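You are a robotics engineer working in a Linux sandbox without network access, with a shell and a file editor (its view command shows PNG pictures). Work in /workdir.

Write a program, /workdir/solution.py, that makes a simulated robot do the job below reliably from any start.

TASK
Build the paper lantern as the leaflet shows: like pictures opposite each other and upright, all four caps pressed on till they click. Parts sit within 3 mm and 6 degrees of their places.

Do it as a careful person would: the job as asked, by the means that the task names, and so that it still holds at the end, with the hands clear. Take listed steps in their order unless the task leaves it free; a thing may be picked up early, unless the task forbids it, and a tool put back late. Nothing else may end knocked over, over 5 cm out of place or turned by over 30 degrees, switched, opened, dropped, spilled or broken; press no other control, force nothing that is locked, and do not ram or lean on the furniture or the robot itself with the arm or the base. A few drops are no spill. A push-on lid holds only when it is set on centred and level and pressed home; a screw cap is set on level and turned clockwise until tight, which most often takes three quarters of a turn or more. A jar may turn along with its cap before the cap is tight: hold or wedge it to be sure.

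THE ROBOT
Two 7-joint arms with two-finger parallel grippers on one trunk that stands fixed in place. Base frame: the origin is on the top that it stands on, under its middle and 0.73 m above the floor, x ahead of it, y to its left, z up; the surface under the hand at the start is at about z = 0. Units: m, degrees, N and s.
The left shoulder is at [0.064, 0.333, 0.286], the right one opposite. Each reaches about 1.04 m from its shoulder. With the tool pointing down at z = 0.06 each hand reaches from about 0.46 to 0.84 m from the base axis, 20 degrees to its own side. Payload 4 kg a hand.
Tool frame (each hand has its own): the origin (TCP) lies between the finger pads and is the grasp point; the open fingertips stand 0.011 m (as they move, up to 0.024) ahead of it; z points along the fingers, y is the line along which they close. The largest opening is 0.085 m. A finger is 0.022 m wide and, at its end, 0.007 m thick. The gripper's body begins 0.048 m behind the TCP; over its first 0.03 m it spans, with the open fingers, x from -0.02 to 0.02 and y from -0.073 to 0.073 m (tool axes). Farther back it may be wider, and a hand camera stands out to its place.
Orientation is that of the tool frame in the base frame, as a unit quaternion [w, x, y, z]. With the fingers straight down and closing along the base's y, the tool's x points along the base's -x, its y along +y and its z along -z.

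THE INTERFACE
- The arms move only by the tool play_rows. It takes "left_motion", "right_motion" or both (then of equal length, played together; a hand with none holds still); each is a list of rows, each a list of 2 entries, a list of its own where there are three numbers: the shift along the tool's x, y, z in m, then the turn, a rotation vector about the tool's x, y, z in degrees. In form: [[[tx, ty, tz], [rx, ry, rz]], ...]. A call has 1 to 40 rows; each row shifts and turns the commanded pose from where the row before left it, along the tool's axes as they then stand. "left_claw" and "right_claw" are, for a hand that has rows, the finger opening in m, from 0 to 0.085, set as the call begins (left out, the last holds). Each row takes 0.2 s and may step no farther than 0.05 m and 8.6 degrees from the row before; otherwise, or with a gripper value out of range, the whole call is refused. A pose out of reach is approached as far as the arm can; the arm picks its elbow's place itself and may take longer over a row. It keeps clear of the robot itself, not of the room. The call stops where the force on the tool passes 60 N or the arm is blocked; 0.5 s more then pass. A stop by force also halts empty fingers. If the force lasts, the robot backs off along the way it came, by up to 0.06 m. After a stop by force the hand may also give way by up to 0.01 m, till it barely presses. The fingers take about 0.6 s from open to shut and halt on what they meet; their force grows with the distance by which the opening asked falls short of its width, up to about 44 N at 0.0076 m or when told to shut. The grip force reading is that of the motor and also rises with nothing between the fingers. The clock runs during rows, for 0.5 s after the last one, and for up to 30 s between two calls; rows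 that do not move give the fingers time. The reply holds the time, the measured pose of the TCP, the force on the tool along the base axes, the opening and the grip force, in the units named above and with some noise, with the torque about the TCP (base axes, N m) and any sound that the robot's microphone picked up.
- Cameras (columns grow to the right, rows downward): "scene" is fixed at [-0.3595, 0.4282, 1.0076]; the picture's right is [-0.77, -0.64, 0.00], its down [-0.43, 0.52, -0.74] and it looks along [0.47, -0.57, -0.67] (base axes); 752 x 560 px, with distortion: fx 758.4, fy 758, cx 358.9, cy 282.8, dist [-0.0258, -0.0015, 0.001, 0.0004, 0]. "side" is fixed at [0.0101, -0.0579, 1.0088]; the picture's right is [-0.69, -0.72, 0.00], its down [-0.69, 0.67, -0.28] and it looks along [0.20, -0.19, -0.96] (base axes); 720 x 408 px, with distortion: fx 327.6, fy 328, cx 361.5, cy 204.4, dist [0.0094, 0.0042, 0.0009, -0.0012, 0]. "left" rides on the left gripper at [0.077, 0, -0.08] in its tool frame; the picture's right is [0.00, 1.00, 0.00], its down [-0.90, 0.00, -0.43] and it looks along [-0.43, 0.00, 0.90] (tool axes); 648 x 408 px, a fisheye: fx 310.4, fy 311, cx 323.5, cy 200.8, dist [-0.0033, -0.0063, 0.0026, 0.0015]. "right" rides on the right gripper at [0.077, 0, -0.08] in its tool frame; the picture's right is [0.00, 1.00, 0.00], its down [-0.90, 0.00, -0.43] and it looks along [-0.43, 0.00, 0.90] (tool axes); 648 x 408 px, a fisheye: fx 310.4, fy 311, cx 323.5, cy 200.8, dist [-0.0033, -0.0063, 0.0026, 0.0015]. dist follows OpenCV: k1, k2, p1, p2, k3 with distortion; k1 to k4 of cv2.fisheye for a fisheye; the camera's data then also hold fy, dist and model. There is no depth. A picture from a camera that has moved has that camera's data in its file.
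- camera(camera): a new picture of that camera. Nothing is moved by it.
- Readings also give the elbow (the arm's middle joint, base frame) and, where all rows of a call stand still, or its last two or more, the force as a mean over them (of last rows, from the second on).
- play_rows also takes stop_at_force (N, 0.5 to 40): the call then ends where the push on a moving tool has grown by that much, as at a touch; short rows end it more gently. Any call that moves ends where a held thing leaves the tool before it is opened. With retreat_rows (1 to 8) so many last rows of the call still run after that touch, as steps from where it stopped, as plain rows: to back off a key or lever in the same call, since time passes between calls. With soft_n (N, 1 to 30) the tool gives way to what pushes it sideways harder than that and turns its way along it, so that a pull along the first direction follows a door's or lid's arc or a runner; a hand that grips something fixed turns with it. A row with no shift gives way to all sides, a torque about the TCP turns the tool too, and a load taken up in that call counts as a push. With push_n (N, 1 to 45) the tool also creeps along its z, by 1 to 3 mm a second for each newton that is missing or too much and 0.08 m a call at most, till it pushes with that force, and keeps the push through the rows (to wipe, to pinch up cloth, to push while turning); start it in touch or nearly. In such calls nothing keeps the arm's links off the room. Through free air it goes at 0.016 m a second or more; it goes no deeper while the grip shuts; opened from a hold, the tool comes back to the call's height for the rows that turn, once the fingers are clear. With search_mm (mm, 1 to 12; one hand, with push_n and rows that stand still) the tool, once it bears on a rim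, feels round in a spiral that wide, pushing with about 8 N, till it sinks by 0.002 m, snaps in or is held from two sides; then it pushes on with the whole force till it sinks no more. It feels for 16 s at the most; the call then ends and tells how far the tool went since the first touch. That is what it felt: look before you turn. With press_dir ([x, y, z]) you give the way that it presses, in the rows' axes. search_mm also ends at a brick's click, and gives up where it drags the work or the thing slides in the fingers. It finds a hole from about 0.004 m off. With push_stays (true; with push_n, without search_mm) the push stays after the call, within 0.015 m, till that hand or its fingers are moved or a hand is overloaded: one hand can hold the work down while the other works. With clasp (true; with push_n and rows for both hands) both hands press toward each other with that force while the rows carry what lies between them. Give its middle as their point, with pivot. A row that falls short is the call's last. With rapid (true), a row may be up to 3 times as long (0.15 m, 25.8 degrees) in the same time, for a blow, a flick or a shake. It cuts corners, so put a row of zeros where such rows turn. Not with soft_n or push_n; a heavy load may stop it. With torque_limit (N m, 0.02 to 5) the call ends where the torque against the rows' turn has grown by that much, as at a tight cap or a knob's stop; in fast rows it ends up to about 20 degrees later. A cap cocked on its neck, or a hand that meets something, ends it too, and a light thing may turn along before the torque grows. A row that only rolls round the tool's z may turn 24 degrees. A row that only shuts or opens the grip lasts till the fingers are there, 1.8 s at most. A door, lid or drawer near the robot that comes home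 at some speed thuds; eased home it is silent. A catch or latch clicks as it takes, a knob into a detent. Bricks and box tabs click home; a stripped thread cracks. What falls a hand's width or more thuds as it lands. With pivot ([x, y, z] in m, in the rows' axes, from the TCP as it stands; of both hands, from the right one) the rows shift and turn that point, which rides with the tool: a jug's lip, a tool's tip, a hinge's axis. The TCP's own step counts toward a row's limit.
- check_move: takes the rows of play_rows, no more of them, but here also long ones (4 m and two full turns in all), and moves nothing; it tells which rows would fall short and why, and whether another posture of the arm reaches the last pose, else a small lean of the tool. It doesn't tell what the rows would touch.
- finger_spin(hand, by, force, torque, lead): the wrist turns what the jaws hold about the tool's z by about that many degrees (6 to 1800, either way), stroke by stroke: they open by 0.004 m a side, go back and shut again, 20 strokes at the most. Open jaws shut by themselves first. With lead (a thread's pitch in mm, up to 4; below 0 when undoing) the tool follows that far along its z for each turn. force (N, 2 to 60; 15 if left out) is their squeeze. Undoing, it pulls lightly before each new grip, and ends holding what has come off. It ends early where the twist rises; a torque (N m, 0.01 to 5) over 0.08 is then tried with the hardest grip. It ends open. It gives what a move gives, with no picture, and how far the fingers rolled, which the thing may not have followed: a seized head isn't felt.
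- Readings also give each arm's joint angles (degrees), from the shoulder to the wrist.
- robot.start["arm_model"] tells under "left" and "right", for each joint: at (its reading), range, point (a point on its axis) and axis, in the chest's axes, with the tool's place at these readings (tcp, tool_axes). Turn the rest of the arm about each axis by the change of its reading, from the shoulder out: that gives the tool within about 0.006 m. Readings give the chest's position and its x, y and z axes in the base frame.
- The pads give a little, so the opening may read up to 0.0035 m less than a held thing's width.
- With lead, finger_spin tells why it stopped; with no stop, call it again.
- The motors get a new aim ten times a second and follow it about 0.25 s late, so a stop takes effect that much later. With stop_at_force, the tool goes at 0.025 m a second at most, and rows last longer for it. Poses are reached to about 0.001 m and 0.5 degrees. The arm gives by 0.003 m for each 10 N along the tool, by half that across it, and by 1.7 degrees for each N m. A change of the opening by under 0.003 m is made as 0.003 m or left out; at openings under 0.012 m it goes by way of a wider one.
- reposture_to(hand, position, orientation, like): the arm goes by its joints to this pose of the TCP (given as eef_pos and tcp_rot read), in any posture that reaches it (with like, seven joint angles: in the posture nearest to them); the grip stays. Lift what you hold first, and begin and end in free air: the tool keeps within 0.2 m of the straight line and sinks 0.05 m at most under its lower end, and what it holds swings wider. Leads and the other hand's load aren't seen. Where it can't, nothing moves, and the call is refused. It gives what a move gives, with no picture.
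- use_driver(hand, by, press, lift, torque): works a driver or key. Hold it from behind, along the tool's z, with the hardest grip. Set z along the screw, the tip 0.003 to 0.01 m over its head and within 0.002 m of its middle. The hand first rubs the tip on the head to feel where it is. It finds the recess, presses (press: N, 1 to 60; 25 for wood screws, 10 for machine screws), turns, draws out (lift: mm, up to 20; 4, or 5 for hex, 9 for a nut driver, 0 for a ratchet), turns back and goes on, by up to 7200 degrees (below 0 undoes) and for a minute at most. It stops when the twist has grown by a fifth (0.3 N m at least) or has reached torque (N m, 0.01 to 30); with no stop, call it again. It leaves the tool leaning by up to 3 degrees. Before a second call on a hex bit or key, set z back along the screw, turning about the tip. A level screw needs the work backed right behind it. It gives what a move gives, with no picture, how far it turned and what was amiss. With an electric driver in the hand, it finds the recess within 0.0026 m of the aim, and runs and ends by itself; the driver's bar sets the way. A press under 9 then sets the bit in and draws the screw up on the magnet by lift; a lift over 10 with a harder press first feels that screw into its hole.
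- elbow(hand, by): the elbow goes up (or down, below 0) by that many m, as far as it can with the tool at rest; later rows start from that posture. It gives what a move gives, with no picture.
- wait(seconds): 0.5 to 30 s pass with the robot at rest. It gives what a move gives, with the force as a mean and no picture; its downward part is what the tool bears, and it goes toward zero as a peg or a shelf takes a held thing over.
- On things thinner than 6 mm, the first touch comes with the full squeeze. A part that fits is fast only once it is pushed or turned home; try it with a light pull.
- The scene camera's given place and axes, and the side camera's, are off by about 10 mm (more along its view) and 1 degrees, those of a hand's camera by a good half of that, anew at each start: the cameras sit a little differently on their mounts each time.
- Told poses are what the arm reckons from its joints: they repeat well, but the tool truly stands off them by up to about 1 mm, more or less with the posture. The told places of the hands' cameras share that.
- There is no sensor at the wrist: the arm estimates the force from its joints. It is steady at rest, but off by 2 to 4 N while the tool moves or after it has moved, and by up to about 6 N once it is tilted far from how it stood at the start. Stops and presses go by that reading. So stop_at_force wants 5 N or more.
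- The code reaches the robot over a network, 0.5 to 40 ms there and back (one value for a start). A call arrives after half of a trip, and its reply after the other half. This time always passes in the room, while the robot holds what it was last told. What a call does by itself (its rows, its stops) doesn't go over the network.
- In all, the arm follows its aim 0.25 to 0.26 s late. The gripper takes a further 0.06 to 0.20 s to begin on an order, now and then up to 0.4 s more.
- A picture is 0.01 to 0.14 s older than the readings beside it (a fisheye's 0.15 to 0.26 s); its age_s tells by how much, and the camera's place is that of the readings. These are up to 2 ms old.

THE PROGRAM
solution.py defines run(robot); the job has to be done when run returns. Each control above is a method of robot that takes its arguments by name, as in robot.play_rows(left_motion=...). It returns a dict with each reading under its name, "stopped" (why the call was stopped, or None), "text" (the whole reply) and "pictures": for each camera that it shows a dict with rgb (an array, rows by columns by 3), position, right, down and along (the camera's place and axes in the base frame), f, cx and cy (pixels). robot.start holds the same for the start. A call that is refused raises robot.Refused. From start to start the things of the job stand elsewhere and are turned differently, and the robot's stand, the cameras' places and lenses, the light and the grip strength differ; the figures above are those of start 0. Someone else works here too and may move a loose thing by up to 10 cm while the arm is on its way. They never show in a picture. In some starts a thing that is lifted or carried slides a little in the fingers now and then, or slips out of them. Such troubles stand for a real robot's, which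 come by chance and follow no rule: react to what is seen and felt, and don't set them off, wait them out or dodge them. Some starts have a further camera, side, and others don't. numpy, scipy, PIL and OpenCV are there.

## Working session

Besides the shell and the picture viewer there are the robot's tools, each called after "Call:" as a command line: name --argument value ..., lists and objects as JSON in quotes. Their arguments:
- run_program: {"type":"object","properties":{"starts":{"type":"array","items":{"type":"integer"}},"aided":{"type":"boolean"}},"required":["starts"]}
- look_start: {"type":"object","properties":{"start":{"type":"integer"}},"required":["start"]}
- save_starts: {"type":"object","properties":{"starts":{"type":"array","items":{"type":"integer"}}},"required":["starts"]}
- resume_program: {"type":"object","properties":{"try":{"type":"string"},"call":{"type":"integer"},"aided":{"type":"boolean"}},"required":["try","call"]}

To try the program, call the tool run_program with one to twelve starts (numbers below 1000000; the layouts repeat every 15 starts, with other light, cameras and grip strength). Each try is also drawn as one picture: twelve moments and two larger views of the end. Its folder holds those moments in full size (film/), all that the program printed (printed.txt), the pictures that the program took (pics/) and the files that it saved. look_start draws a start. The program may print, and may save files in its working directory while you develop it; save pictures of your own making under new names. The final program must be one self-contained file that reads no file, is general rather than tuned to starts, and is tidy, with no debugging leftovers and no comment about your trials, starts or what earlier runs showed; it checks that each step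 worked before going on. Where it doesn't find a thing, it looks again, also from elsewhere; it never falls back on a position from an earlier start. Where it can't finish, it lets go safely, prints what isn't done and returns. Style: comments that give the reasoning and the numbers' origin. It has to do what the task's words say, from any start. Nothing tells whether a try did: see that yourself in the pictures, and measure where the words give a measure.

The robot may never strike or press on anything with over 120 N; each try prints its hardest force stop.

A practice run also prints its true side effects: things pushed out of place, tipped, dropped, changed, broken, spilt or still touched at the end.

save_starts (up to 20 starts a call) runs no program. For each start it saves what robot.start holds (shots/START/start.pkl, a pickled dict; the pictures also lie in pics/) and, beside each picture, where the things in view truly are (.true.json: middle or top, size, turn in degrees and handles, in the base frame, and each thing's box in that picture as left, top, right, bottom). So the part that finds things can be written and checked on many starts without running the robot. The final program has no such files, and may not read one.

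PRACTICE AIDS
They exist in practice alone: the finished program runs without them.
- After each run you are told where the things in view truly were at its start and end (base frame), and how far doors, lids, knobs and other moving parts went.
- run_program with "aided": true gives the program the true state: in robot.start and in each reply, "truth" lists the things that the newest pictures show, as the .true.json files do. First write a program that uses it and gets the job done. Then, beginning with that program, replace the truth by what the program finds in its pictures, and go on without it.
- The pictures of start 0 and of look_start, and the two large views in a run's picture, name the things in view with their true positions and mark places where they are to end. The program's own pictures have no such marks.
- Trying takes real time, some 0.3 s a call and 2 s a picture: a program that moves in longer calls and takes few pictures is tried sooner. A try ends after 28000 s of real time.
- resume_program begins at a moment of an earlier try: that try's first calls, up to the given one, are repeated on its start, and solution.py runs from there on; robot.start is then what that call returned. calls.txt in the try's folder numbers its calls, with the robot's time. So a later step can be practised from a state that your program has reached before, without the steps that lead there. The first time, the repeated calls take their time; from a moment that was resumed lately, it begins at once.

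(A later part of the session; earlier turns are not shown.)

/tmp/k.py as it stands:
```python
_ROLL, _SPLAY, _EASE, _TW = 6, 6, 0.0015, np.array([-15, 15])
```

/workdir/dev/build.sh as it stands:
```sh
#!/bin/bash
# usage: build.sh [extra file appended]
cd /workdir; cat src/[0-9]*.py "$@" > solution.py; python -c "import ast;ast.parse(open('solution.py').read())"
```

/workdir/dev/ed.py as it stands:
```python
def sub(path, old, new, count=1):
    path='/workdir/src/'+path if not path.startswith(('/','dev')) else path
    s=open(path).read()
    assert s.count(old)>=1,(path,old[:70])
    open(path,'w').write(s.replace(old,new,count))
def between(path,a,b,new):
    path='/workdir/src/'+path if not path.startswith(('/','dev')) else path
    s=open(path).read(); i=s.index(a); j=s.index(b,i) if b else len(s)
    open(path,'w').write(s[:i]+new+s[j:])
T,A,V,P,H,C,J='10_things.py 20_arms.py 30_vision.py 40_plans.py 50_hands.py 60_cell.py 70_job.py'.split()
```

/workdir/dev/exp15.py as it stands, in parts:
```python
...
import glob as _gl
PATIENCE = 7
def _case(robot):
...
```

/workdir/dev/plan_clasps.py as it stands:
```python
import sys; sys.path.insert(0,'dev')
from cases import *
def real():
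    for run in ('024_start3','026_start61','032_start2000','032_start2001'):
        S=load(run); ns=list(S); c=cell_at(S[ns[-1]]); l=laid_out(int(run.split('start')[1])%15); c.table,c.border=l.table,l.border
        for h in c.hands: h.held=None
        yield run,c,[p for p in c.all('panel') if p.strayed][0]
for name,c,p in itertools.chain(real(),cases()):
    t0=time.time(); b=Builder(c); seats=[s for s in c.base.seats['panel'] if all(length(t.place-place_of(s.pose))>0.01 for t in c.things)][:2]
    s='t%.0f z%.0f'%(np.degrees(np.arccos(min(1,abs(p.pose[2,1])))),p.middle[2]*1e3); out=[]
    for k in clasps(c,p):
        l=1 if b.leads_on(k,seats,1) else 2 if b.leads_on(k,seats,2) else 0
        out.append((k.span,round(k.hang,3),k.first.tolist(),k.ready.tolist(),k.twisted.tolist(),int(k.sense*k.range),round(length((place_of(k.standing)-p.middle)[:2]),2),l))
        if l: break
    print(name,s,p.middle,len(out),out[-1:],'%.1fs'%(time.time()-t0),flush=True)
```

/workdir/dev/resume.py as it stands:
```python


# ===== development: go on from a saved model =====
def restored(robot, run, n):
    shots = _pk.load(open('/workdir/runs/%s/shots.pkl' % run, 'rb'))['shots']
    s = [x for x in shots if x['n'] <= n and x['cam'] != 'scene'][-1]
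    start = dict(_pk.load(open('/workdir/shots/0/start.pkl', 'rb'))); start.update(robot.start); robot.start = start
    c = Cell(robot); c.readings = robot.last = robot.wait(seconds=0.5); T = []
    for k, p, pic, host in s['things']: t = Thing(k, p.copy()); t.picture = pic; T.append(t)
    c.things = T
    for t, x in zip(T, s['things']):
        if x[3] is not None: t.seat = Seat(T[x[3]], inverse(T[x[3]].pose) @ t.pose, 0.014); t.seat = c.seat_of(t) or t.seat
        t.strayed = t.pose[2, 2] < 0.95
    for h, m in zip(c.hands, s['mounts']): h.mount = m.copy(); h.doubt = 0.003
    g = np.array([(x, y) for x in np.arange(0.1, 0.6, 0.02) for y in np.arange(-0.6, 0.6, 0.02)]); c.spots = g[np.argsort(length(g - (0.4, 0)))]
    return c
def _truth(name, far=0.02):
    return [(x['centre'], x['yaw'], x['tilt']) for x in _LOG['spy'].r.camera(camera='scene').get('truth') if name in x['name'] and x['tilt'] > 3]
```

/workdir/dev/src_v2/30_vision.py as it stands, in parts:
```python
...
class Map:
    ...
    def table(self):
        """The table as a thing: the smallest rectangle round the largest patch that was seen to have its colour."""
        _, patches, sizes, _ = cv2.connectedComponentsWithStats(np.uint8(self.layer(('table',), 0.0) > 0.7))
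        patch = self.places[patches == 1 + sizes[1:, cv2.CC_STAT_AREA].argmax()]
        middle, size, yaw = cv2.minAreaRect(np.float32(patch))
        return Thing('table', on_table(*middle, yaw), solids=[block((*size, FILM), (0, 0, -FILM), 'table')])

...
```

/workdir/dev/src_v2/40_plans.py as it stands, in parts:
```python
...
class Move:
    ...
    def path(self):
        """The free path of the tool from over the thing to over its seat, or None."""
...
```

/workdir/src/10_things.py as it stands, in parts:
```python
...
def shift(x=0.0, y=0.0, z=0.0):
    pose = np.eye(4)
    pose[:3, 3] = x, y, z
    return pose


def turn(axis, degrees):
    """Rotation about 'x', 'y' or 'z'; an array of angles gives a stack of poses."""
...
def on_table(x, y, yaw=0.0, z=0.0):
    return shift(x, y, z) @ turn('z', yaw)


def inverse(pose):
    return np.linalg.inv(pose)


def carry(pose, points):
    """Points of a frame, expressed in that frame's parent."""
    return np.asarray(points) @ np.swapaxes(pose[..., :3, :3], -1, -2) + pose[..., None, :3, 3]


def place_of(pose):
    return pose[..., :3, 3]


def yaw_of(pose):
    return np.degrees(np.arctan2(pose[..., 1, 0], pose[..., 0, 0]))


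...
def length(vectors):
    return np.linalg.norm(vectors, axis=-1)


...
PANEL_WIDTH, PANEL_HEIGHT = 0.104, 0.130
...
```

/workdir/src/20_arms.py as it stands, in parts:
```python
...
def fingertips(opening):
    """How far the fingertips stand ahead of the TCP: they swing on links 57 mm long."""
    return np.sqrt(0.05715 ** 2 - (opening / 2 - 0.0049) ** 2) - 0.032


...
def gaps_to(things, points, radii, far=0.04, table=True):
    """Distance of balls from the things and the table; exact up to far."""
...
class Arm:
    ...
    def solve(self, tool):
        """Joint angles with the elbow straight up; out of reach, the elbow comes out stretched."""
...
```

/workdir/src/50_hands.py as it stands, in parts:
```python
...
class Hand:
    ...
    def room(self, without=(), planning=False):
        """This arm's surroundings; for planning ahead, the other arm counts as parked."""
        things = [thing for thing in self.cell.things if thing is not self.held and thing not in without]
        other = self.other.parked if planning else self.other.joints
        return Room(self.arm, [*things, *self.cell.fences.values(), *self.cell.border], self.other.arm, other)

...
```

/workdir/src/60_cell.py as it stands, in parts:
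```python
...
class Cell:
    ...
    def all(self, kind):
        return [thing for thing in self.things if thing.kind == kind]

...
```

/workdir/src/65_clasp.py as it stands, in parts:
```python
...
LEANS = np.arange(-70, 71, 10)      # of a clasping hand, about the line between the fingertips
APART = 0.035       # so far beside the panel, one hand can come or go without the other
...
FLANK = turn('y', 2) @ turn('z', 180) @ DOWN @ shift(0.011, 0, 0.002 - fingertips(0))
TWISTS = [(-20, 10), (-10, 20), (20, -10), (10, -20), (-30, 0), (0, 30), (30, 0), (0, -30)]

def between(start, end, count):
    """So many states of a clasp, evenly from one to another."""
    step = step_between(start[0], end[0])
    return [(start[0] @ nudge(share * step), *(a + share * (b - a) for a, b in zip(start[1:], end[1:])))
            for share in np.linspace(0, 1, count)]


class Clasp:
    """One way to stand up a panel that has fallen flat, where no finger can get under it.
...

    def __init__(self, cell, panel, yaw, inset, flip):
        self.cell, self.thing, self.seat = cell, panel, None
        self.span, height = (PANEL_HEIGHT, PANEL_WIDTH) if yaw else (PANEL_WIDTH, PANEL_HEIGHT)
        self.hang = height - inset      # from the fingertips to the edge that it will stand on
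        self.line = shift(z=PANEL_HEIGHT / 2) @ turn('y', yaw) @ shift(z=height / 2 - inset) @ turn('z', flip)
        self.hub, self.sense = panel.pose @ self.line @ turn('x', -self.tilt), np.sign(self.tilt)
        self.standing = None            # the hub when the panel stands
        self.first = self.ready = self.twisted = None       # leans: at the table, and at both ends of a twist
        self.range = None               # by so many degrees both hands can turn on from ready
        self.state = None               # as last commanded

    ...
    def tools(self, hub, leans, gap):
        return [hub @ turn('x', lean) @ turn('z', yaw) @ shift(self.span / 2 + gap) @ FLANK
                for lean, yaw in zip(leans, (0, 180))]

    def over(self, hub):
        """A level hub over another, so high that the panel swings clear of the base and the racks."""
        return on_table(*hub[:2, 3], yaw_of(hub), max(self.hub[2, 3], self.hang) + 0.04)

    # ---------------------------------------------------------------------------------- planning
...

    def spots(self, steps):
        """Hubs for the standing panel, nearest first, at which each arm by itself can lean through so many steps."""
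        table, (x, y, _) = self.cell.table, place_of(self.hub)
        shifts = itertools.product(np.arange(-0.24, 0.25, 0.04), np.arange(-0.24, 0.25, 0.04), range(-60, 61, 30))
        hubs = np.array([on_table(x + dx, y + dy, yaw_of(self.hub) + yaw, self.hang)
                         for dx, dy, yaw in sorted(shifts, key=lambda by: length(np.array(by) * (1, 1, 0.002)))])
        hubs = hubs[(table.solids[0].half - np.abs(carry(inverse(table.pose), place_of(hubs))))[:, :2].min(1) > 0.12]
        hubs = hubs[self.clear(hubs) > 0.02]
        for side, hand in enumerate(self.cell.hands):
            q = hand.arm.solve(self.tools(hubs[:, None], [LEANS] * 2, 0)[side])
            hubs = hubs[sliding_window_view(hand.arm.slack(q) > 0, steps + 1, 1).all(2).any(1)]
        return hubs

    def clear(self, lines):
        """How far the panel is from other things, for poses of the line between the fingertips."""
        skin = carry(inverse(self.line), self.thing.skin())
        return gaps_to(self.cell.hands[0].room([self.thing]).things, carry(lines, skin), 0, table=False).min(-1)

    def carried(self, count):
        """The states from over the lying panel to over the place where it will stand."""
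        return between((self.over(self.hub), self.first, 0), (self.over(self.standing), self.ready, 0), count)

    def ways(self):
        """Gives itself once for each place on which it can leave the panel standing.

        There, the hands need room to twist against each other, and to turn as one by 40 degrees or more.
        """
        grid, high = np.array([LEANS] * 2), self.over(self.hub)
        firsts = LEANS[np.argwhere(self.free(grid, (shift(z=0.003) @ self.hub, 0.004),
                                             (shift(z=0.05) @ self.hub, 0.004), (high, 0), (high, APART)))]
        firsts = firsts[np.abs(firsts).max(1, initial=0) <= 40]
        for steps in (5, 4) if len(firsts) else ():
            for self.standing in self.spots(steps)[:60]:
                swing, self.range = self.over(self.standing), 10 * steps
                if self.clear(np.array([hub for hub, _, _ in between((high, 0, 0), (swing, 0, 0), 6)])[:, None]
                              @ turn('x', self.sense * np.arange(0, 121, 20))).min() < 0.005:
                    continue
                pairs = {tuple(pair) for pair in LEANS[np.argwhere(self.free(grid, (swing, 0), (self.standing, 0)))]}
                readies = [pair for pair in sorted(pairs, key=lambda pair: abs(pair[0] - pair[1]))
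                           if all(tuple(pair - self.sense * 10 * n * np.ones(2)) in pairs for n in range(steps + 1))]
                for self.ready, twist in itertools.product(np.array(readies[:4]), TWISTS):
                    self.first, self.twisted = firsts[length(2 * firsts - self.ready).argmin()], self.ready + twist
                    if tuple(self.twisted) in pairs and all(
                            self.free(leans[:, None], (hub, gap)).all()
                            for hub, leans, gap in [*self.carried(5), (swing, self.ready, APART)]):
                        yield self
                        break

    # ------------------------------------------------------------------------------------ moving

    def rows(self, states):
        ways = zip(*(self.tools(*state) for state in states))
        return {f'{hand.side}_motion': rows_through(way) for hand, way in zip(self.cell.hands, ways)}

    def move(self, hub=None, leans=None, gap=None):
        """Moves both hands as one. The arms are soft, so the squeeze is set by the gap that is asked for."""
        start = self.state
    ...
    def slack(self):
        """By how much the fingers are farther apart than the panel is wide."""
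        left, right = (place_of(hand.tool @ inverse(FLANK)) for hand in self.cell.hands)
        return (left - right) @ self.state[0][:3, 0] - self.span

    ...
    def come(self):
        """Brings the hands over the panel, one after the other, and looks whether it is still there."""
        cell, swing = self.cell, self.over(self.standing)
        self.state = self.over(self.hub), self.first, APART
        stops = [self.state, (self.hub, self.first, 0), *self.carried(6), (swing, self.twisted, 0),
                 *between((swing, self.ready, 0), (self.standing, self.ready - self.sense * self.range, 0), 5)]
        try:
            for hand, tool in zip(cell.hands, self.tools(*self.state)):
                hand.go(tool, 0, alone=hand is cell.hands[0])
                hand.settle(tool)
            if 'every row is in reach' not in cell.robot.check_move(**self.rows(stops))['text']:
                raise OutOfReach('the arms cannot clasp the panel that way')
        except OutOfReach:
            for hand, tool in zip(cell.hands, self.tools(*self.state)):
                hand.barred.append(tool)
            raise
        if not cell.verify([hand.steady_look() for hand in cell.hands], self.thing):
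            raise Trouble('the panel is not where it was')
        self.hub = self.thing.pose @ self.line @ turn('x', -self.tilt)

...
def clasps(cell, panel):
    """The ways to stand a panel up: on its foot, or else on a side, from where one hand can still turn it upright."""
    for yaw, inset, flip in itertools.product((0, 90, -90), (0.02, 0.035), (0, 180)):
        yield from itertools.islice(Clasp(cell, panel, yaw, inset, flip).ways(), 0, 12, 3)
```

View /tmp/m.png

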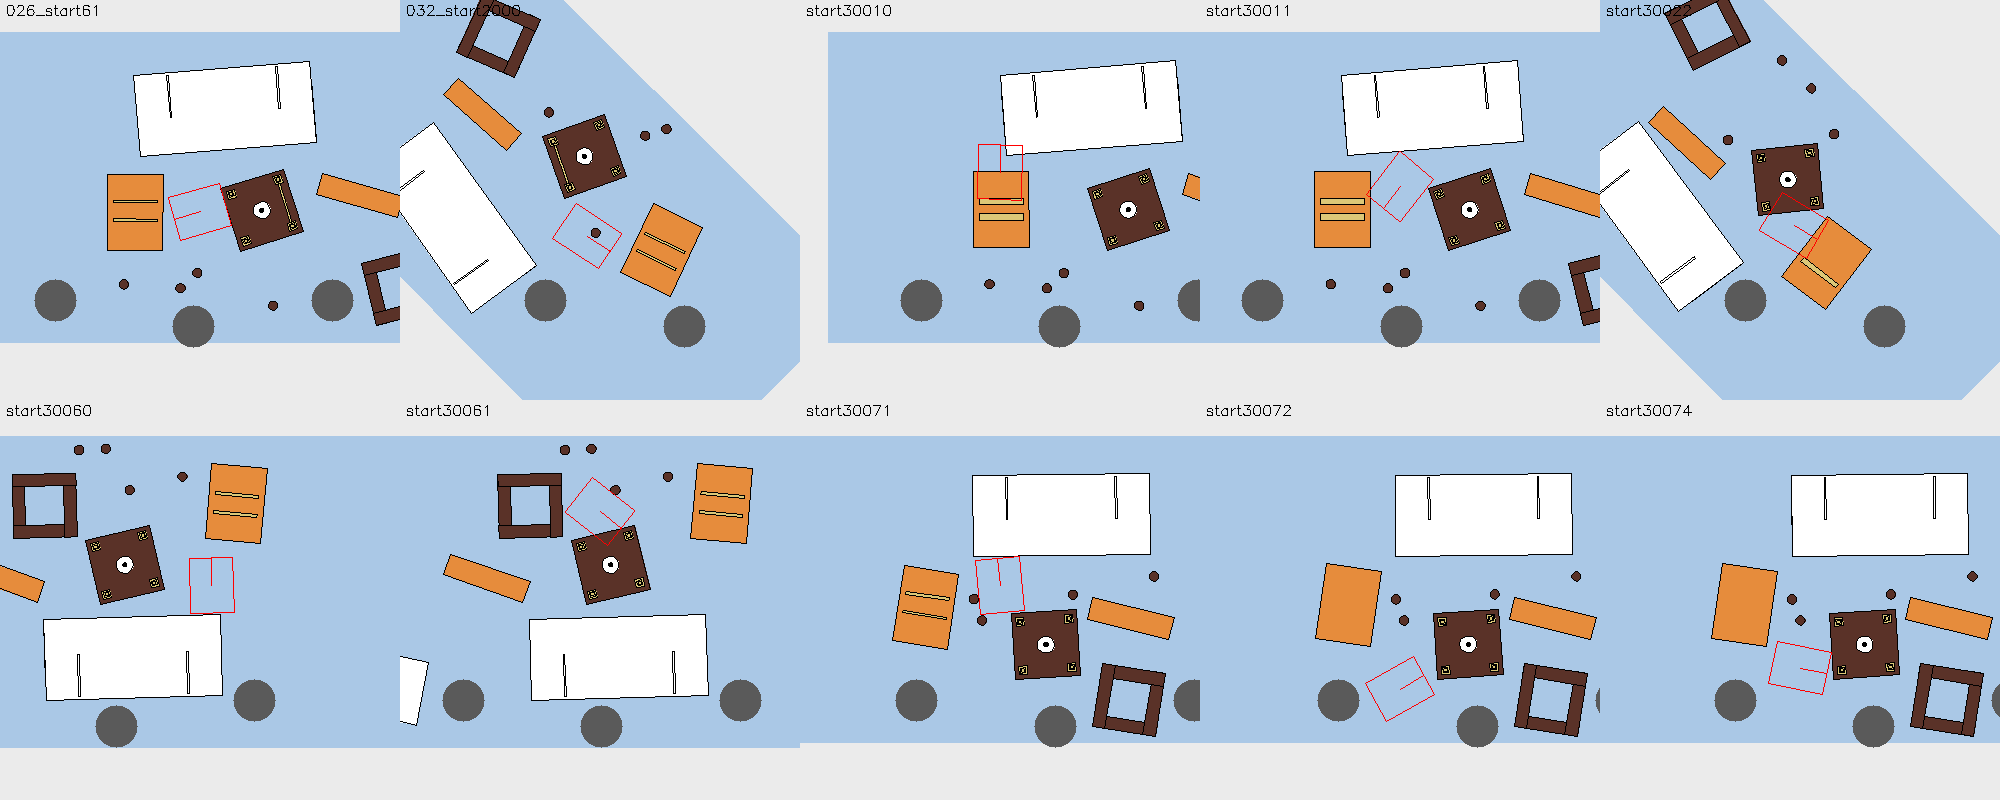

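```bash
cd /workdir; python - <<'EOF'
import sys; sys.path.insert(0,'dev')
from ed import *
K='src/65_clasp.py'
sub(K,'''    def __init__(self, cell, panel, yaw, inset, flip):
        self.cell, self.thing, self.seat = cell, panel, None
''','''    def __init__(self, cell, panel, yaw, inset, flip, height):
        self.cell, self.thing, self.seat, self.height = cell, panel, None, height
''')
sub(K,'''        self.span, height = (PANEL_HEIGHT, PANEL_WIDTH) if yaw else (PANEL_WIDTH, PANEL_HEIGHT)
        self.hang = height - inset      # from the fingertips to the edge that it will stand on
        self.line = shift(z=PANEL_HEIGHT / 2) @ turn('y', yaw) @ shift(z=height / 2 - inset) @ turn('z', flip)
''','''        self.span, side = (PANEL_HEIGHT, PANEL_WIDTH) if yaw else (PANEL_WIDTH, PANEL_HEIGHT)
        self.hang = side - inset        # from the fingertips to the edge that it will stand on
        self.line = shift(z=PANEL_HEIGHT / 2) @ turn('y', yaw) @ shift(z=side / 2 - inset) @ turn('z', flip)
''')
sub(K,'''        """A level hub over another, so high that the panel swings clear of the base and the racks."""
        return on_table(*hub[:2, 3], yaw_of(hub), max(self.hub[2, 3], self.hang) + 0.04)
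''','''        """A level hub over another, at the height at which the panel is carried and swung."""
        return on_table(*hub[:2, 3], yaw_of(hub), self.height)
''')
between(K,"    def spots(self, steps):","    # ------------------------------------------------------------------------------------ moving",'''    def clear(self, lines):
        """How far the panel is from other things, for poses of the line between the fingertips."""
        skin = carry(inverse(self.line), self.thing.skin())
        return gaps_to(self.cell.hands[0].room([self.thing]).things, carry(lines, skin), 0, table=False).min(-1)

    def spots(self, steps):
        """Hubs for the standing panel, nearest first, where it swings freely and each arm leans by so many steps."""
        table, (x, y, _) = self.cell.table, place_of(self.hub)
        shifts = itertools.product(np.arange(-0.24, 0.25, 0.04), np.arange(-0.24, 0.25, 0.04), range(-60, 61, 20))
        hubs = np.array([on_table(x + dx, y + dy, yaw_of(self.hub) + yaw, self.hang)
                         for dx, dy, yaw in sorted(shifts, key=lambda by: length(np.array(by) * (1, 1, 0.002)))])
        hubs = hubs[(table.solids[0].half - np.abs(carry(inverse(table.pose), place_of(hubs))))[:, :2].min(1) > 0.12]
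        hubs = hubs[self.clear(hubs) > 0.015]
        for side, hand in enumerate(self.cell.hands):
            q = hand.arm.solve(self.tools(hubs[:, None], [LEANS] * 2, 0)[side])
            hubs = hubs[sliding_window_view(hand.arm.slack(q) > 0, steps + 1, 1).all(2).any(1)]
        swung = shift(z=self.height - self.hang) @ hubs[:, None] @ turn('x', self.sense * np.arange(0, 101, 20))
        return hubs[self.clear(swung).min(1) > 0.005]

    def carried(self):
        """States from over the lying panel to over the place where it will stand."""
        return between((self.over(self.hub), self.first, 0), (self.over(self.standing), self.ready, 0), 7)

    def can_carry(self):
        """On the way the hands take their new leans, and the panel may turn with either of them."""
        states, tilt = self.carried(), self.tilt
        lines = np.array([hub @ turn('x', tilt + leans - self.first) for hub, leans, _ in states[1:]])
        return self.clear(lines).min() > 0.002 and all(
            self.free(leans[:, None], (hub, gap)).all() for hub, leans, gap in [(*states[-1][:2], APART), *states])

    def ways(self, steps):
        """Gives itself once for each place on which it can leave the panel standing.

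        There, the hands need room to twist against each other, and to turn as one by so many steps of LEANS.
        """
        grid, high, self.range = np.array([LEANS] * 2), self.over(self.hub), 10 * steps
        firsts = LEANS[np.argwhere(self.free(grid, (shift(z=0.003) @ self.hub, 0.004),
                                             (shift(z=0.05) @ self.hub, 0.004), (high, 0), (high, APART)))]
        firsts = firsts[np.abs(firsts).max(1, initial=0) <= 50]
        for self.standing in self.spots(steps)[:50] if len(firsts) else ():
            free = self.free(grid, (self.over(self.standing), 0), (self.standing, 0))
            pairs = {tuple(pair) for pair in LEANS[np.argwhere(free)]}
            options = [(np.array(pair), pair + twist) for pair in sorted(pairs, key=lambda pair: abs(pair[0] - pair[1]))
                       if all(tuple(np.subtract(pair, self.sense * 10 * n)) in pairs for n in range(steps + 1))
                       for twist in [twist for twist in TWISTS if tuple(pair + twist) in pairs][:1]]
            for self.ready, self.twisted in options[:4]:
                self.first = firsts[length(2 * firsts - self.ready).argmin()]
                if self.can_carry():
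                    yield self
                    break

''')
sub(K,"TWISTS = [(-20, 10), (-10, 20), (20, -10), (10, -20), (-30, 0), (0, 30), (30, 0), (0, -30)]","TWISTS = np.array([(-20, 10), (-10, 20), (20, -10), (10, -20), (-30, 0), (0, 30), (30, 0), (0, -30)])")
sub(K,"*self.carried(6)","*self.carried()")
sub(K,'''    for yaw, inset, flip in itertools.product((0, 90, -90), (0.02, 0.035), (0, 180)):
        yield from itertools.islice(Clasp(cell, panel, yaw, inset, flip).ways(), 0, 12, 3)
''','''    for yaw, inset, steps, height, flip in itertools.product((0, 90, -90), (0.02, 0.04), (5, 4), (0.15, 0.23), (0, 180)):
        yield from itertools.islice(Clasp(cell, panel, yaw, inset, flip, height).ways(steps), 0, 9, 4)
''')
EOF
grep -n "def between" src/*.py; dev/build.sh; OPENBLAS_NUM_THREADS=1 python dev/plan_clasps.py
```

```text
src/65_clasp.py:12:def between(start, end, count):
024_start3 t1 z3 [ 0.535 -0.155  0.003] 1 [(0.104, 0.11, [-20, 0], [-70, -40], [-70, -10], -50, np.float64(0.06), 1)] 0.5s
026_start61 t12 z17 [ 0.272 -0.015  0.017] 0 [] 9.1s
032_start2000 t19 z20 [0.214 0.23  0.02 ] 0 [] 0.1s
032_start2001 t0 z3 [ 0.557 -0.098  0.003] 1 [(0.104, 0.11, [30, 10], [40, 20], [40, -10], 40, np.float64(0.05), 1)] 1.6s
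start30010 t10 z41 [0.366 0.143 0.041] 0 [] 3.7s
start30011 t10 z19 [0.332 0.003 0.019] 2 [(0.13, 0.069, [-20, -10], [-40, -10], [-50, 10], -40, np.float64(0.02), 0)] 20.0s
start30012 t1 z32 [0.347 0.144 0.032] 1 [(0.104, 0.11, [30, -10], [10, -10], [10, -40], 40, np.float64(0.15), 1)] 3.6s
start30013 t6 z9 [ 0.038 -0.628  0.009] 0 [] 0.1s
start30020 t71 z73 [0.249 0.209 0.073] 0 [] 0.2s
start30021 t1 z4 [ 0.15  -0.014  0.004] 1 [(0.104, 0.11, [0, -30], [-10, -60], [10, -70], -40, np.float64(0.08), 1)] 4.8s
start30022 t2 z31 [0.24  0.214 0.031] 0 [] 0.1s
start30030 t0 z3 [ 0.617 -0.153  0.003] 1 [(0.13, 0.084, [-30, -30], [0, 0], [-30, 0], 50, np.float64(0.11), 2)] 5.1s
start30031 t3 z7 [ 0.552 -0.126  0.007] 1 [(0.13, 0.084, [20, -20], [-30, -30], [-10, -40], -40, np.float64(0.09), 2)] 3.2s
start30040 t14 z19 [-0.022 -0.203  0.019] 0 [] 0.2s
start30041 t0 z3 [0.314 0.15  0.003] 1 [(0.104, 0.11, [0, -30], [20, -30], [40, -40], -40, np.float64(0.08), 1)] 5.1s
start30060 t1 z4 [ 0.335 -0.228  0.004] 0 [] 0.3s
start30061 t11 z19 [0.51  0.004 0.019] 0 [] 2.8s
start30070 t90 z52 [0.145 0.21  0.052] 0 [] 0.2s
start30071 t0 z3 [0.334 0.132 0.003] 0 [] 3.4s
start30072 t0 z3 [0.088 0.185 0.003] 0 [] 3.9s
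start30073 t0 z27 [ 0.241 -0.191  0.027] 1 [(0.104, 0.11, [10, 30], [0, 20], [-30, 20], -40, np.float64(0.06), 1)] 1.8s
start30074 t1 z9 [0.138 0.176 0.009] 0 [] 2.3sTraceback (most recent call last):
  File "<stdin>", line 4, in <module>
  File "/workdir/dev/ed.py", line 3, in sub
    s=open(path).read()
      ~~~~^^^^^^
FileNotFoundError: [Errno 2] No such file or directory: '/workdir/src/src/65_clasp.py'
```

```bash
cd /workdir; echo "K='65_clasp.py'" >> dev/ed.py; python - <<'EOF'
import sys; sys.path.insert(0,'dev')
from ed import *
sub(K,'''    def __init__(self, cell, panel, yaw, inset, flip):
        self.cell, self.thing, self.seat = cell, panel, None
        self.span, height = (PANEL_HEIGHT, PANEL_WIDTH) if yaw else (PANEL_WIDTH, PANEL_HEIGHT)
        self.hang = height - inset      # from the fingertips to the edge that it will stand on
        self.line = shift(z=PANEL_HEIGHT / 2) @ turn('y', yaw) @ shift(z=height / 2 - inset) @ turn('z', flip)
''','''    def __init__(self, cell, panel, yaw, inset, flip, height):
        self.cell, self.thing, self.seat, self.height = cell, panel, None, height
        self.span, side = (PANEL_HEIGHT, PANEL_WIDTH) if yaw else (PANEL_WIDTH, PANEL_HEIGHT)
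        self.hang = side - inset        # from the fingertips to the edge that it will stand on
        self.line = shift(z=PANEL_HEIGHT / 2) @ turn('y', yaw) @ shift(z=side / 2 - inset) @ turn('z', flip)
''')
sub(K,'''        """A level hub over another, so high that the panel swings clear of the base and the racks."""
        return on_table(*hub[:2, 3], yaw_of(hub), max(self.hub[2, 3], self.hang) + 0.04)
''','''        """A level hub over another, at the height at which the panel is carried and swung."""
        return on_table(*hub[:2, 3], yaw_of(hub), self.height)
''')
between(K,"    def spots(self, steps):","    # ------------------------------------------------------------------------------------ moving",'''    def clear(self, lines):
        """How far the panel is from other things, for poses of the line between the fingertips."""
        skin = carry(inverse(self.line), self.thing.skin())
        return gaps_to(self.cell.hands[0].room([self.thing]).things, carry(lines, skin), 0, table=False).min(-1)

    def spots(self, steps):
        """Hubs for the standing panel, nearest first, where it swings freely and each arm leans by so many steps."""
        table, (x, y, _) = self.cell.table, place_of(self.hub)
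        shifts = itertools.product(np.arange(-0.24, 0.25, 0.04), np.arange(-0.24, 0.25, 0.04), range(-60, 61, 20))
        hubs = np.array([on_table(x + dx, y + dy, yaw_of(self.hub) + yaw, self.hang)
                         for dx, dy, yaw in sorted(shifts, key=lambda by: length(np.array(by) * (1, 1, 0.002)))])
        hubs = hubs[(table.solids[0].half - np.abs(carry(inverse(table.pose), place_of(hubs))))[:, :2].min(1) > 0.12]
        hubs = hubs[self.clear(hubs) > 0.015]
        for side, hand in enumerate(self.cell.hands):
            q = hand.arm.solve(self.tools(hubs[:, None], [LEANS] * 2, 0)[side])
            hubs = hubs[sliding_window_view(hand.arm.slack(q) > 0, steps + 1, 1).all(2).any(1)]
        swung = shift(z=self.height - self.hang) @ hubs[:, None] @ turn('x', self.sense * np.arange(0, 101, 20))
        return hubs[self.clear(swung).min(1) > 0.005]

    def carried(self):
        """States from over the lying panel to over the place where it will stand."""
        return between((self.over(self.hub), self.first, 0), (self.over(self.standing), self.ready, 0), 7)

    def can_carry(self):
        """On the way the hands take their new leans, and the panel may turn with either of them."""
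        states, tilt = self.carried(), self.tilt
        lines = np.array([hub @ turn('x', tilt + leans - self.first) for hub, leans, _ in states[1:]])
        return self.clear(lines).min() > 0.002 and all(
            self.free(leans[:, None], (hub, gap)).all() for hub, leans, gap in [(*states[-1][:2], APART), *states])

    def ways(self, steps):
        """Gives itself once for each place on which it can leave the panel standing.

        There, the hands need room to twist against each other, and to turn as one by so many steps of LEANS.
        """
        grid, high, self.range = np.array([LEANS] * 2), self.over(self.hub), 10 * steps
        firsts = LEANS[np.argwhere(self.free(grid, (shift(z=0.003) @ self.hub, 0.004),
                                             (shift(z=0.05) @ self.hub, 0.004), (high, 0), (high, APART)))]
        firsts = firsts[np.abs(firsts).max(1, initial=0) <= 50]
        for self.standing in self.spots(steps)[:50] if len(firsts) else ():
            free = self.free(grid, (self.over(self.standing), 0), (self.standing, 0))
            pairs = {tuple(pair) for pair in LEANS[np.argwhere(free)]}
            options = [(np.array(pair), pair + twist) for pair in sorted(pairs, key=lambda pair: abs(pair[0] - pair[1]))
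                       if all(tuple(np.subtract(pair, self.sense * 10 * n)) in pairs for n in range(steps + 1))
                       for twist in [twist for twist in TWISTS if tuple(pair + twist) in pairs][:1]]
            for self.ready, self.twisted in options[:4]:
                self.first = firsts[length(2 * firsts - self.ready).argmin()]
                if self.can_carry():
                    yield self
                    break

''')
sub(K,"TWISTS = [(-20, 10), (-10, 20), (20, -10), (10, -20), (-30, 0), (0, 30), (30, 0), (0, -30)]","TWISTS = np.array([(-20, 10), (-10, 20), (20, -10), (10, -20), (-30, 0), (0, 30), (30, 0), (0, -30)])")
sub(K,"*self.carried(6)","*self.carried()")
sub(K,'''    for yaw, inset, flip in itertools.product((0, 90, -90), (0.02, 0.035), (0, 180)):
        yield from itertools.islice(Clasp(cell, panel, yaw, inset, flip).ways(), 0, 12, 3)
''','''    for yaw, inset, steps, height, flip in itertools.product((0, 90, -90), (0.02, 0.04), (5, 4), (0.15, 0.23), (0, 180)):
        yield from itertools.islice(Clasp(cell, panel, yaw, inset, flip, height).ways(steps), 0, 9, 4)
''')
EOF
dev/build.sh; OPENBLAS_NUM_THREADS=1 python dev/plan_clasps.py | sed 's/np.float64//'
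```

```text
024_start3 t1 z3 [ 0.535 -0.155  0.003] 1 [(0.104, 0.11, [-20, 0], [-70, -40], [-70, -10], -50, (0.04), 1)] 0.8s
026_start61 t12 z17 [ 0.272 -0.015  0.017] 1 [(0.104, 0.11, [10, -20], [-30, -50], [0, -50], -50, (0.08), 1)] 1.5s
032_start2000 t19 z20 [0.214 0.23  0.02 ] 0 [] 0.8s
032_start2001 t0 z3 [ 0.557 -0.098  0.003] 1 [(0.104, 0.11, [30, 10], [60, 20], [60, -10], 50, (0.02), 1)] 1.1s
start30010 t10 z41 [0.366 0.143 0.041] 1 [(0.104, 0.11, [30, 0], [70, 50], [70, 20], 50, (0.2), 1)] 2.1s
start30011 t10 z19 [0.332 0.003 0.019] 1 [(0.104, 0.11, [20, -30], [-10, -60], [10, -70], -40, (0.01), 1)] 16.5s
start30012 t1 z32 [0.347 0.144 0.032] 1 [(0.104, 0.11, [20, 0], [20, 0], [50, 0], -50, (0.18), 1)] 3.9s
start30013 t6 z9 [ 0.038 -0.628  0.009] 0 [] 0.5s
start30020 t71 z73 [0.249 0.209 0.073] 0 [] 0.8s
start30021 t1 z4 [ 0.15  -0.014  0.004] 1 [(0.104, 0.11, [20, 40], [50, 70], [20, 70], 50, (0.04), 1)] 6.8s
start30022 t2 z31 [0.24  0.214 0.031] 0 [] 0.8s
start30030 t0 z3 [ 0.617 -0.153  0.003] 1 [(0.104, 0.09, [-10, 20], [-10, 50], [-40, 50], 40, (0.06), 1)] 4.0s
start30031 t3 z7 [ 0.552 -0.126  0.007] 1 [(0.13, 0.084, [-10, 20], [30, 50], [10, 60], 50, (0.25), 2)] 4.9s
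start30040 t14 z19 [-0.022 -0.203  0.019] 0 [] 0.7s
start30041 t0 z3 [0.314 0.15  0.003] 1 [(0.104, 0.11, [20, -10], [40, -20], [60, -30], 50, (0.03), 1)] 4.1s
start30060 t1 z4 [ 0.335 -0.228  0.004] 0 [] 1.2s
start30061 t11 z19 [0.51  0.004 0.019] 1 [(0.104, 0.09, [50, -20], [20, -40], [20, -10], -50, (0.03), 1)] 1.2s
start30070 t90 z52 [0.145 0.21  0.052] 0 [] 1.4s
start30071 t0 z3 [0.334 0.132 0.003] 1 [(0.104, 0.11, [10, -10], [60, 30], [60, 0], 40, (0.08), 1)] 7.5s
start30072 t0 z3 [0.088 0.185 0.003] 1 [(0.104, 0.11, [20, -10], [50, 10], [70, 0], 40, (0.06), 1)] 9.1s
start30073 t0 z27 [ 0.241 -0.191  0.027] 1 [(0.104, 0.11, [10, 30], [0, 20], [-10, 40], -50, (0.04), 1)] 1.5s
start30074 t1 z9 [0.138 0.176 0.009] 0 [] 10.3s
```

```bash
cd /workdir; echo "_CASES = [('034_start0', 147), ('024_start3', 196), ('026_start61', 453), ('032_start2000', 452), ('032_start2001', 548)]" > /tmp/k.py; sed -i 's/^PATIENCE = 7/PATIENCE = 5/' dev/exp15.py; dev/build.sh dev/trace.py dev/resume.py dev/exp15.py /tmp/k.py; cat > dev/show.sh <<'EOF'
#!/bin/bash
d=$(ls -d /workdir/runs/* | tail -1); [ -n "$1" ] && d=$(ls -d /workdir/runs/$1*)
grep -v "^END\|^ *$\|find panel\|stops so far\|review\| move squeeze\|confirm" $d/printed.txt | cut -c1-170
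EOF
chmod +x dev/show.sh
```

```text
(no output)
```

Call:
resume_program --try "057_start3003" --call 504 --aided true

```text
start 3003: the program ran to its end; ended at 1501 s after 580 calls; force stops 0; side effects: none; picture: runs/067_start3003/film.png
truly, at the start (base frame, m): lantern base middle [0.468, 0.016, 0.013], turned 157.0 degrees; battery candle middle [0.621, -0.165, 0.036], turned -122.0 degrees; grooved post middle [0.37, 0.16, 0.095], turned 90.0 degrees; grooved post middle [0.37, 0.21, 0.095], turned -180.0 degrees; grooved post middle [0.37, 0.26, 0.095], turned 90.0 degrees; grooved post middle [0.37, 0.31, 0.095], turned 0.0 degrees; toadstool panel middle [0.506, -0.322, 0.071], turned 57.0 degrees; fir panel middle [0.468, -0.297, 0.071], turned 57.0 degrees; toadstool panel middle [0.393, -0.249, 0.071], turned 57.0 degrees; fir panel middle [0.431, -0.273, 0.071], turned 57.0 degrees; crown frame middle [0.51, 0.35, 0.006], turned 96.0 degrees; post cap middle [0.639, 0.172, 0.011], turned 50.0 degrees; post cap middle [0.618, -0.009, 0.011], turned 107.0 degrees; post cap middle [0.409, -0.129, 0.011], turned -164.0 degrees; post cap middle [0.636, 0.055, 0.011], turned 165.0 degrees; panel rack middle [0.451, -0.286, 0.014], turned 57.0 degrees
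truly, at the end (base frame, m): lantern base middle [0.468, 0.016, 0.013], turned 157.0 degrees; battery candle middle [0.469, 0.016, 0.052], turned -86.0 degrees; grooved post middle [0.498, -0.06, 0.097], turned 67.0 degrees; grooved post middle [0.438, 0.092, 0.097], turned -114.0 degrees; grooved post middle [0.544, 0.046, 0.097], turned 157.0 degrees; grooved post middle [0.391, -0.014, 0.097], turned -23.0 degrees; toadstool panel middle [0.36, -0.17, 0.023], turned 61.0 degrees; fir panel middle [0.465, -0.295, 0.071], turned 58.0 degrees; toadstool panel middle [0.521, -0.007, 0.091], turned 66.0 degrees; fir panel middle [0.426, -0.271, 0.071], turned 58.0 degrees; crown frame middle [0.51, 0.35, 0.006], turned 96.0 degrees; post cap middle [0.639, 0.172, 0.011], turned 50.0 degrees; post cap middle [0.618, -0.009, 0.011], turned 107.0 degrees; post cap middle [0.409, -0.129, 0.011], turned -164.0 degrees; post cap middle [0.636, 0.055, 0.011], turned 165.0 degrees; paper lantern leaflet middle [0.203, 0.012, 0.133], turned 86.0 degrees
```

```bash
cd /workdir; dev/show.sh | head -70
```

```text
CASE 057_start3003 504
CLASP 0.104 0.09 [-10  20] [-10  50] [-40  50] 40 [ 0.559 -0.164  0.09 ] tilt 90.00000030304136
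    [77] come panel(1) 0.81 by [ 0.1 -0.3  0. ] 0.2 err [ 0.2 -0.6 -0.3] 0.3 t90 toadstool
   [78] move stand_up gap 5.0 leans [-10  20] z 0.150 F 1.0 1.8 slack 11.2
   [79] move stand_up gap 5.0 leans [-10  20] z 0.018 F -0.5 2.8 slack 12.4
   [113] move stand_up gap -5.0 leans [-10  20] z 0.150 F 6.2 -2.1 slack -0.2
   [114] move stand_up gap -5.0 leans [-10  50] z 0.150 F 8.7 -0.2 slack -0.7
    [116] look panel(1) 0.74 by [-66.9  11.7 144.3] 40.3 err [ 1.3 -4.9  0. ] -1.0 t90 toadstool
   tilt 90.8
   [117] move swing_down gap -5.0 leans [-40  50] z 0.150 F 7.8 -0.1 slack -0.4
   [118] move swing_down gap -5.0 leans [-10  50] z 0.150 F 8.4 -1.0 slack -0.4
    [120] look panel(1) 0.93 by [  1.1  -1.6 -10.7] 25.7 err [ 0.4 -3.5  1.3] -2.0 t63 toadstool
   tilt 65.1
   [121] move swing_down gap -5.0 leans [-40  50] z 0.150 F 7.8 -0.1 slack -0.5
   [122] move swing_down gap -5.0 leans [-10  50] z 0.150 F 8.1 -1.7 slack -0.5
    [124] look panel(1) 0.99 by [ 2.3 -6.3 -7.7] 26.1 err [ 0.7 -2.8  2.6] 0.0 t38 toadstool
   tilt 39.0
   [125] move swing_down gap -5.0 leans [-49.023  10.977] z 0.150 F 6.7 0.2 slack -0.2
    [127] look panel(1) 0.93 by [  6.2 -14.5  -5.6] 40.2 err [-1.1 -0.3  2. ] -0.3 t2 toadstool
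   tilt -1.2
   [128] move swing_down gap -5.0 leans [-47.809  12.191] z 0.150 F 7.1 0.3 slack -0.1
    [130] look panel(1) 0.97 by [0.1 0.9 1.2] 1.2 err [-1.  -0.5  3.2] -0.0 t1 toadstool
   tilt -0.1
   [131] move stand_up gap -5.0 leans [-47.809  12.191] z 0.097 F 5.6 2.1 slack -0.1
   [132] move stand_up gap -5.0 leans [-47.809  12.191] z 0.096 F 5.6 2.9 slack -0.2
   [133] move stand_up gap -5.0 leans [-47.809  12.191] z 0.095 F 5.9 2.6 slack -0.1
   [134] move stand_up gap -5.0 leans [-47.809  12.191] z 0.094 F 6.7 4.2 slack -0.2
   [135] move stand_up gap -5.0 leans [-47.809  12.191] z 0.093 F 6.5 7.3 slack -0.2
   [136] move stand_up gap 8.0 leans [-47.809  12.191] z 0.093 F -2.4 1.1 slack 13.3
   [137] move stand_up gap 8.0 leans [-47.809  12.191] z 0.150 F -1.3 -0.5 slack 13.0
   [138] move stand_up gap 35.0 leans [-10  50] z 0.150 F 0.2 -0.1 slack 67.3
   truth err [ 19.  -28.5  49.9] -7.0 t77 toadstool
Going on after this: the panel had to be stood up
  [147] t=846.7 elbow  ['right hand out of reach, approached as far as the arm can: row 1'] [0.4551, -0.2054, 0.2068] F [0.3, 1.2, 1.2] 0.0853 0.0
CLASP 0.104 0.11 [ 0 20] [-20   0] [-20  30] 50 [ 0.318 -0.176  0.11 ] tilt -77.33376952094702
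    [201] come panel(1) 0.74 by [ 1.1  0.4 -0. ] 0.1 err [ 0.7  1.  -0. ] 0.6 t77 toadstool
   [202] move stand_up gap 5.0 leans [ 0 20] z 0.230 F -0.2 1.1 slack 10.9
   [203] move stand_up gap 5.0 leans [ 0 20] z 0.041 F 0.1 2.3 slack 11.4
   [242] move stand_up gap -5.0 leans [ 0 20] z 0.230 F 7.7 -0.2 slack -0.6
   [243] move stand_up gap -5.0 leans [-20   0] z 0.230 F 9.4 0.3 slack 0.1
    [245] look panel(1) 0.74 by [-183.   -56.4  215.8] 42.2 err [-1.3  0.6  1.8] 1.7 t92 toadstool
   tilt -90.6
   [246] move swing_down gap -5.0 leans [-20  30] z 0.230 F 9.2 -0.4 slack 0.1
   [247] move swing_down gap -5.0 leans [-20   0] z 0.230 F 9.5 1.3 slack 0.1
    [249] look panel(1) 0.95 by [ -1.4   0.3 -14.6] 19.6 err [-1.7  0.9  2.2] 0.7 t72 toadstool
   tilt -70.9
   [250] move swing_down gap -5.0 leans [-20  30] z 0.230 F 9.4 0.2 slack 0.1
   [251] move swing_down gap -5.0 leans [-20   0] z 0.230 F 9.3 1.1 slack 0.1
    [253] look panel(1) 0.97 by [-2.7  1.  -7.6] 11.6 err [-1.5 -0.1  2.6] 1.0 t60 toadstool
   tilt -59.4
   [254] move swing_down gap -5.0 leans [-20  30] z 0.230 F 9.8 0.6 slack 0.1
   [255] move swing_down gap -5.0 leans [-20   0] z 0.230 F 10.1 3.2 slack -0.0
    [257] look panel(1) 0.97 by [-1.9  0.8 -4.1] 5.9 err [-1.3 -0.3  2.5] 1.2 t54 toadstool
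   tilt -53.4
   [258] move swing_down gap -5.0 leans [33.427 53.427] z 0.230 F 12.6 1.1 slack -0.1
    [260] look panel(1) 0.77 by [-28.7   9.  -19.6] 53.2 err [-0.  -0.4  4. ] 1.1 t1 toadstool
   tilt -0.3
   [261] move stand_up gap -5.0 leans [33.427 53.427] z 0.115 F 12.3 2.1 slack -0.2
   [262] move stand_up gap -5.0 leans [33.427 53.427] z 0.114 F 12.5 1.3 slack -0.3
   [263] move stand_up gap -5.0 leans [33.427 53.427] z 0.113 F 12.2 2.0 slack -0.4
   [264] move stand_up gap -5.0 leans [33.427 53.427] z 0.112 F 11.7 6.6 slack -0.4
   [265] move stand_up gap 8.0 leans [33.427 53.427] z 0.112 F -1.0 -1.0 slack 14.6
   [266] move stand_up gap 8.0 leans [33.427 53.427] z 0.230 F 0.1 -3.4 slack 14.0
   [267] move stand_up gap 35.0 leans [-20   0] z 0.230 F -1.2 1.5 slack 68.4
   truth err [  1.  -15.4  39.6] -12.9 t68 toadstool
Going on after this: the panel had to be stood up
  [426] t=1275.3 elbow  ['right hand out of reach, approached as far as the arm can: row 1'] [0.3238, -0.102, 0.1639] F [0.9, 1.0, 1.8] 0.0847 0.0
CLASP 0.104 0.11 [ 0 20] [-20   0] [-40  10] 50 [ 0.322 -0.16   0.11 ] tilt -66.96929509837591
    [455] come panel(1) 0.79 by [-0.1 -0.2  0. ] 0.1 err [-0.1 -0.1  0. ] -0.6 t68 toadstool
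   [456] move stand_up gap 5.0 leans [ 0 20] z 0.150 F 1.2 0.0 slack 9.5
```

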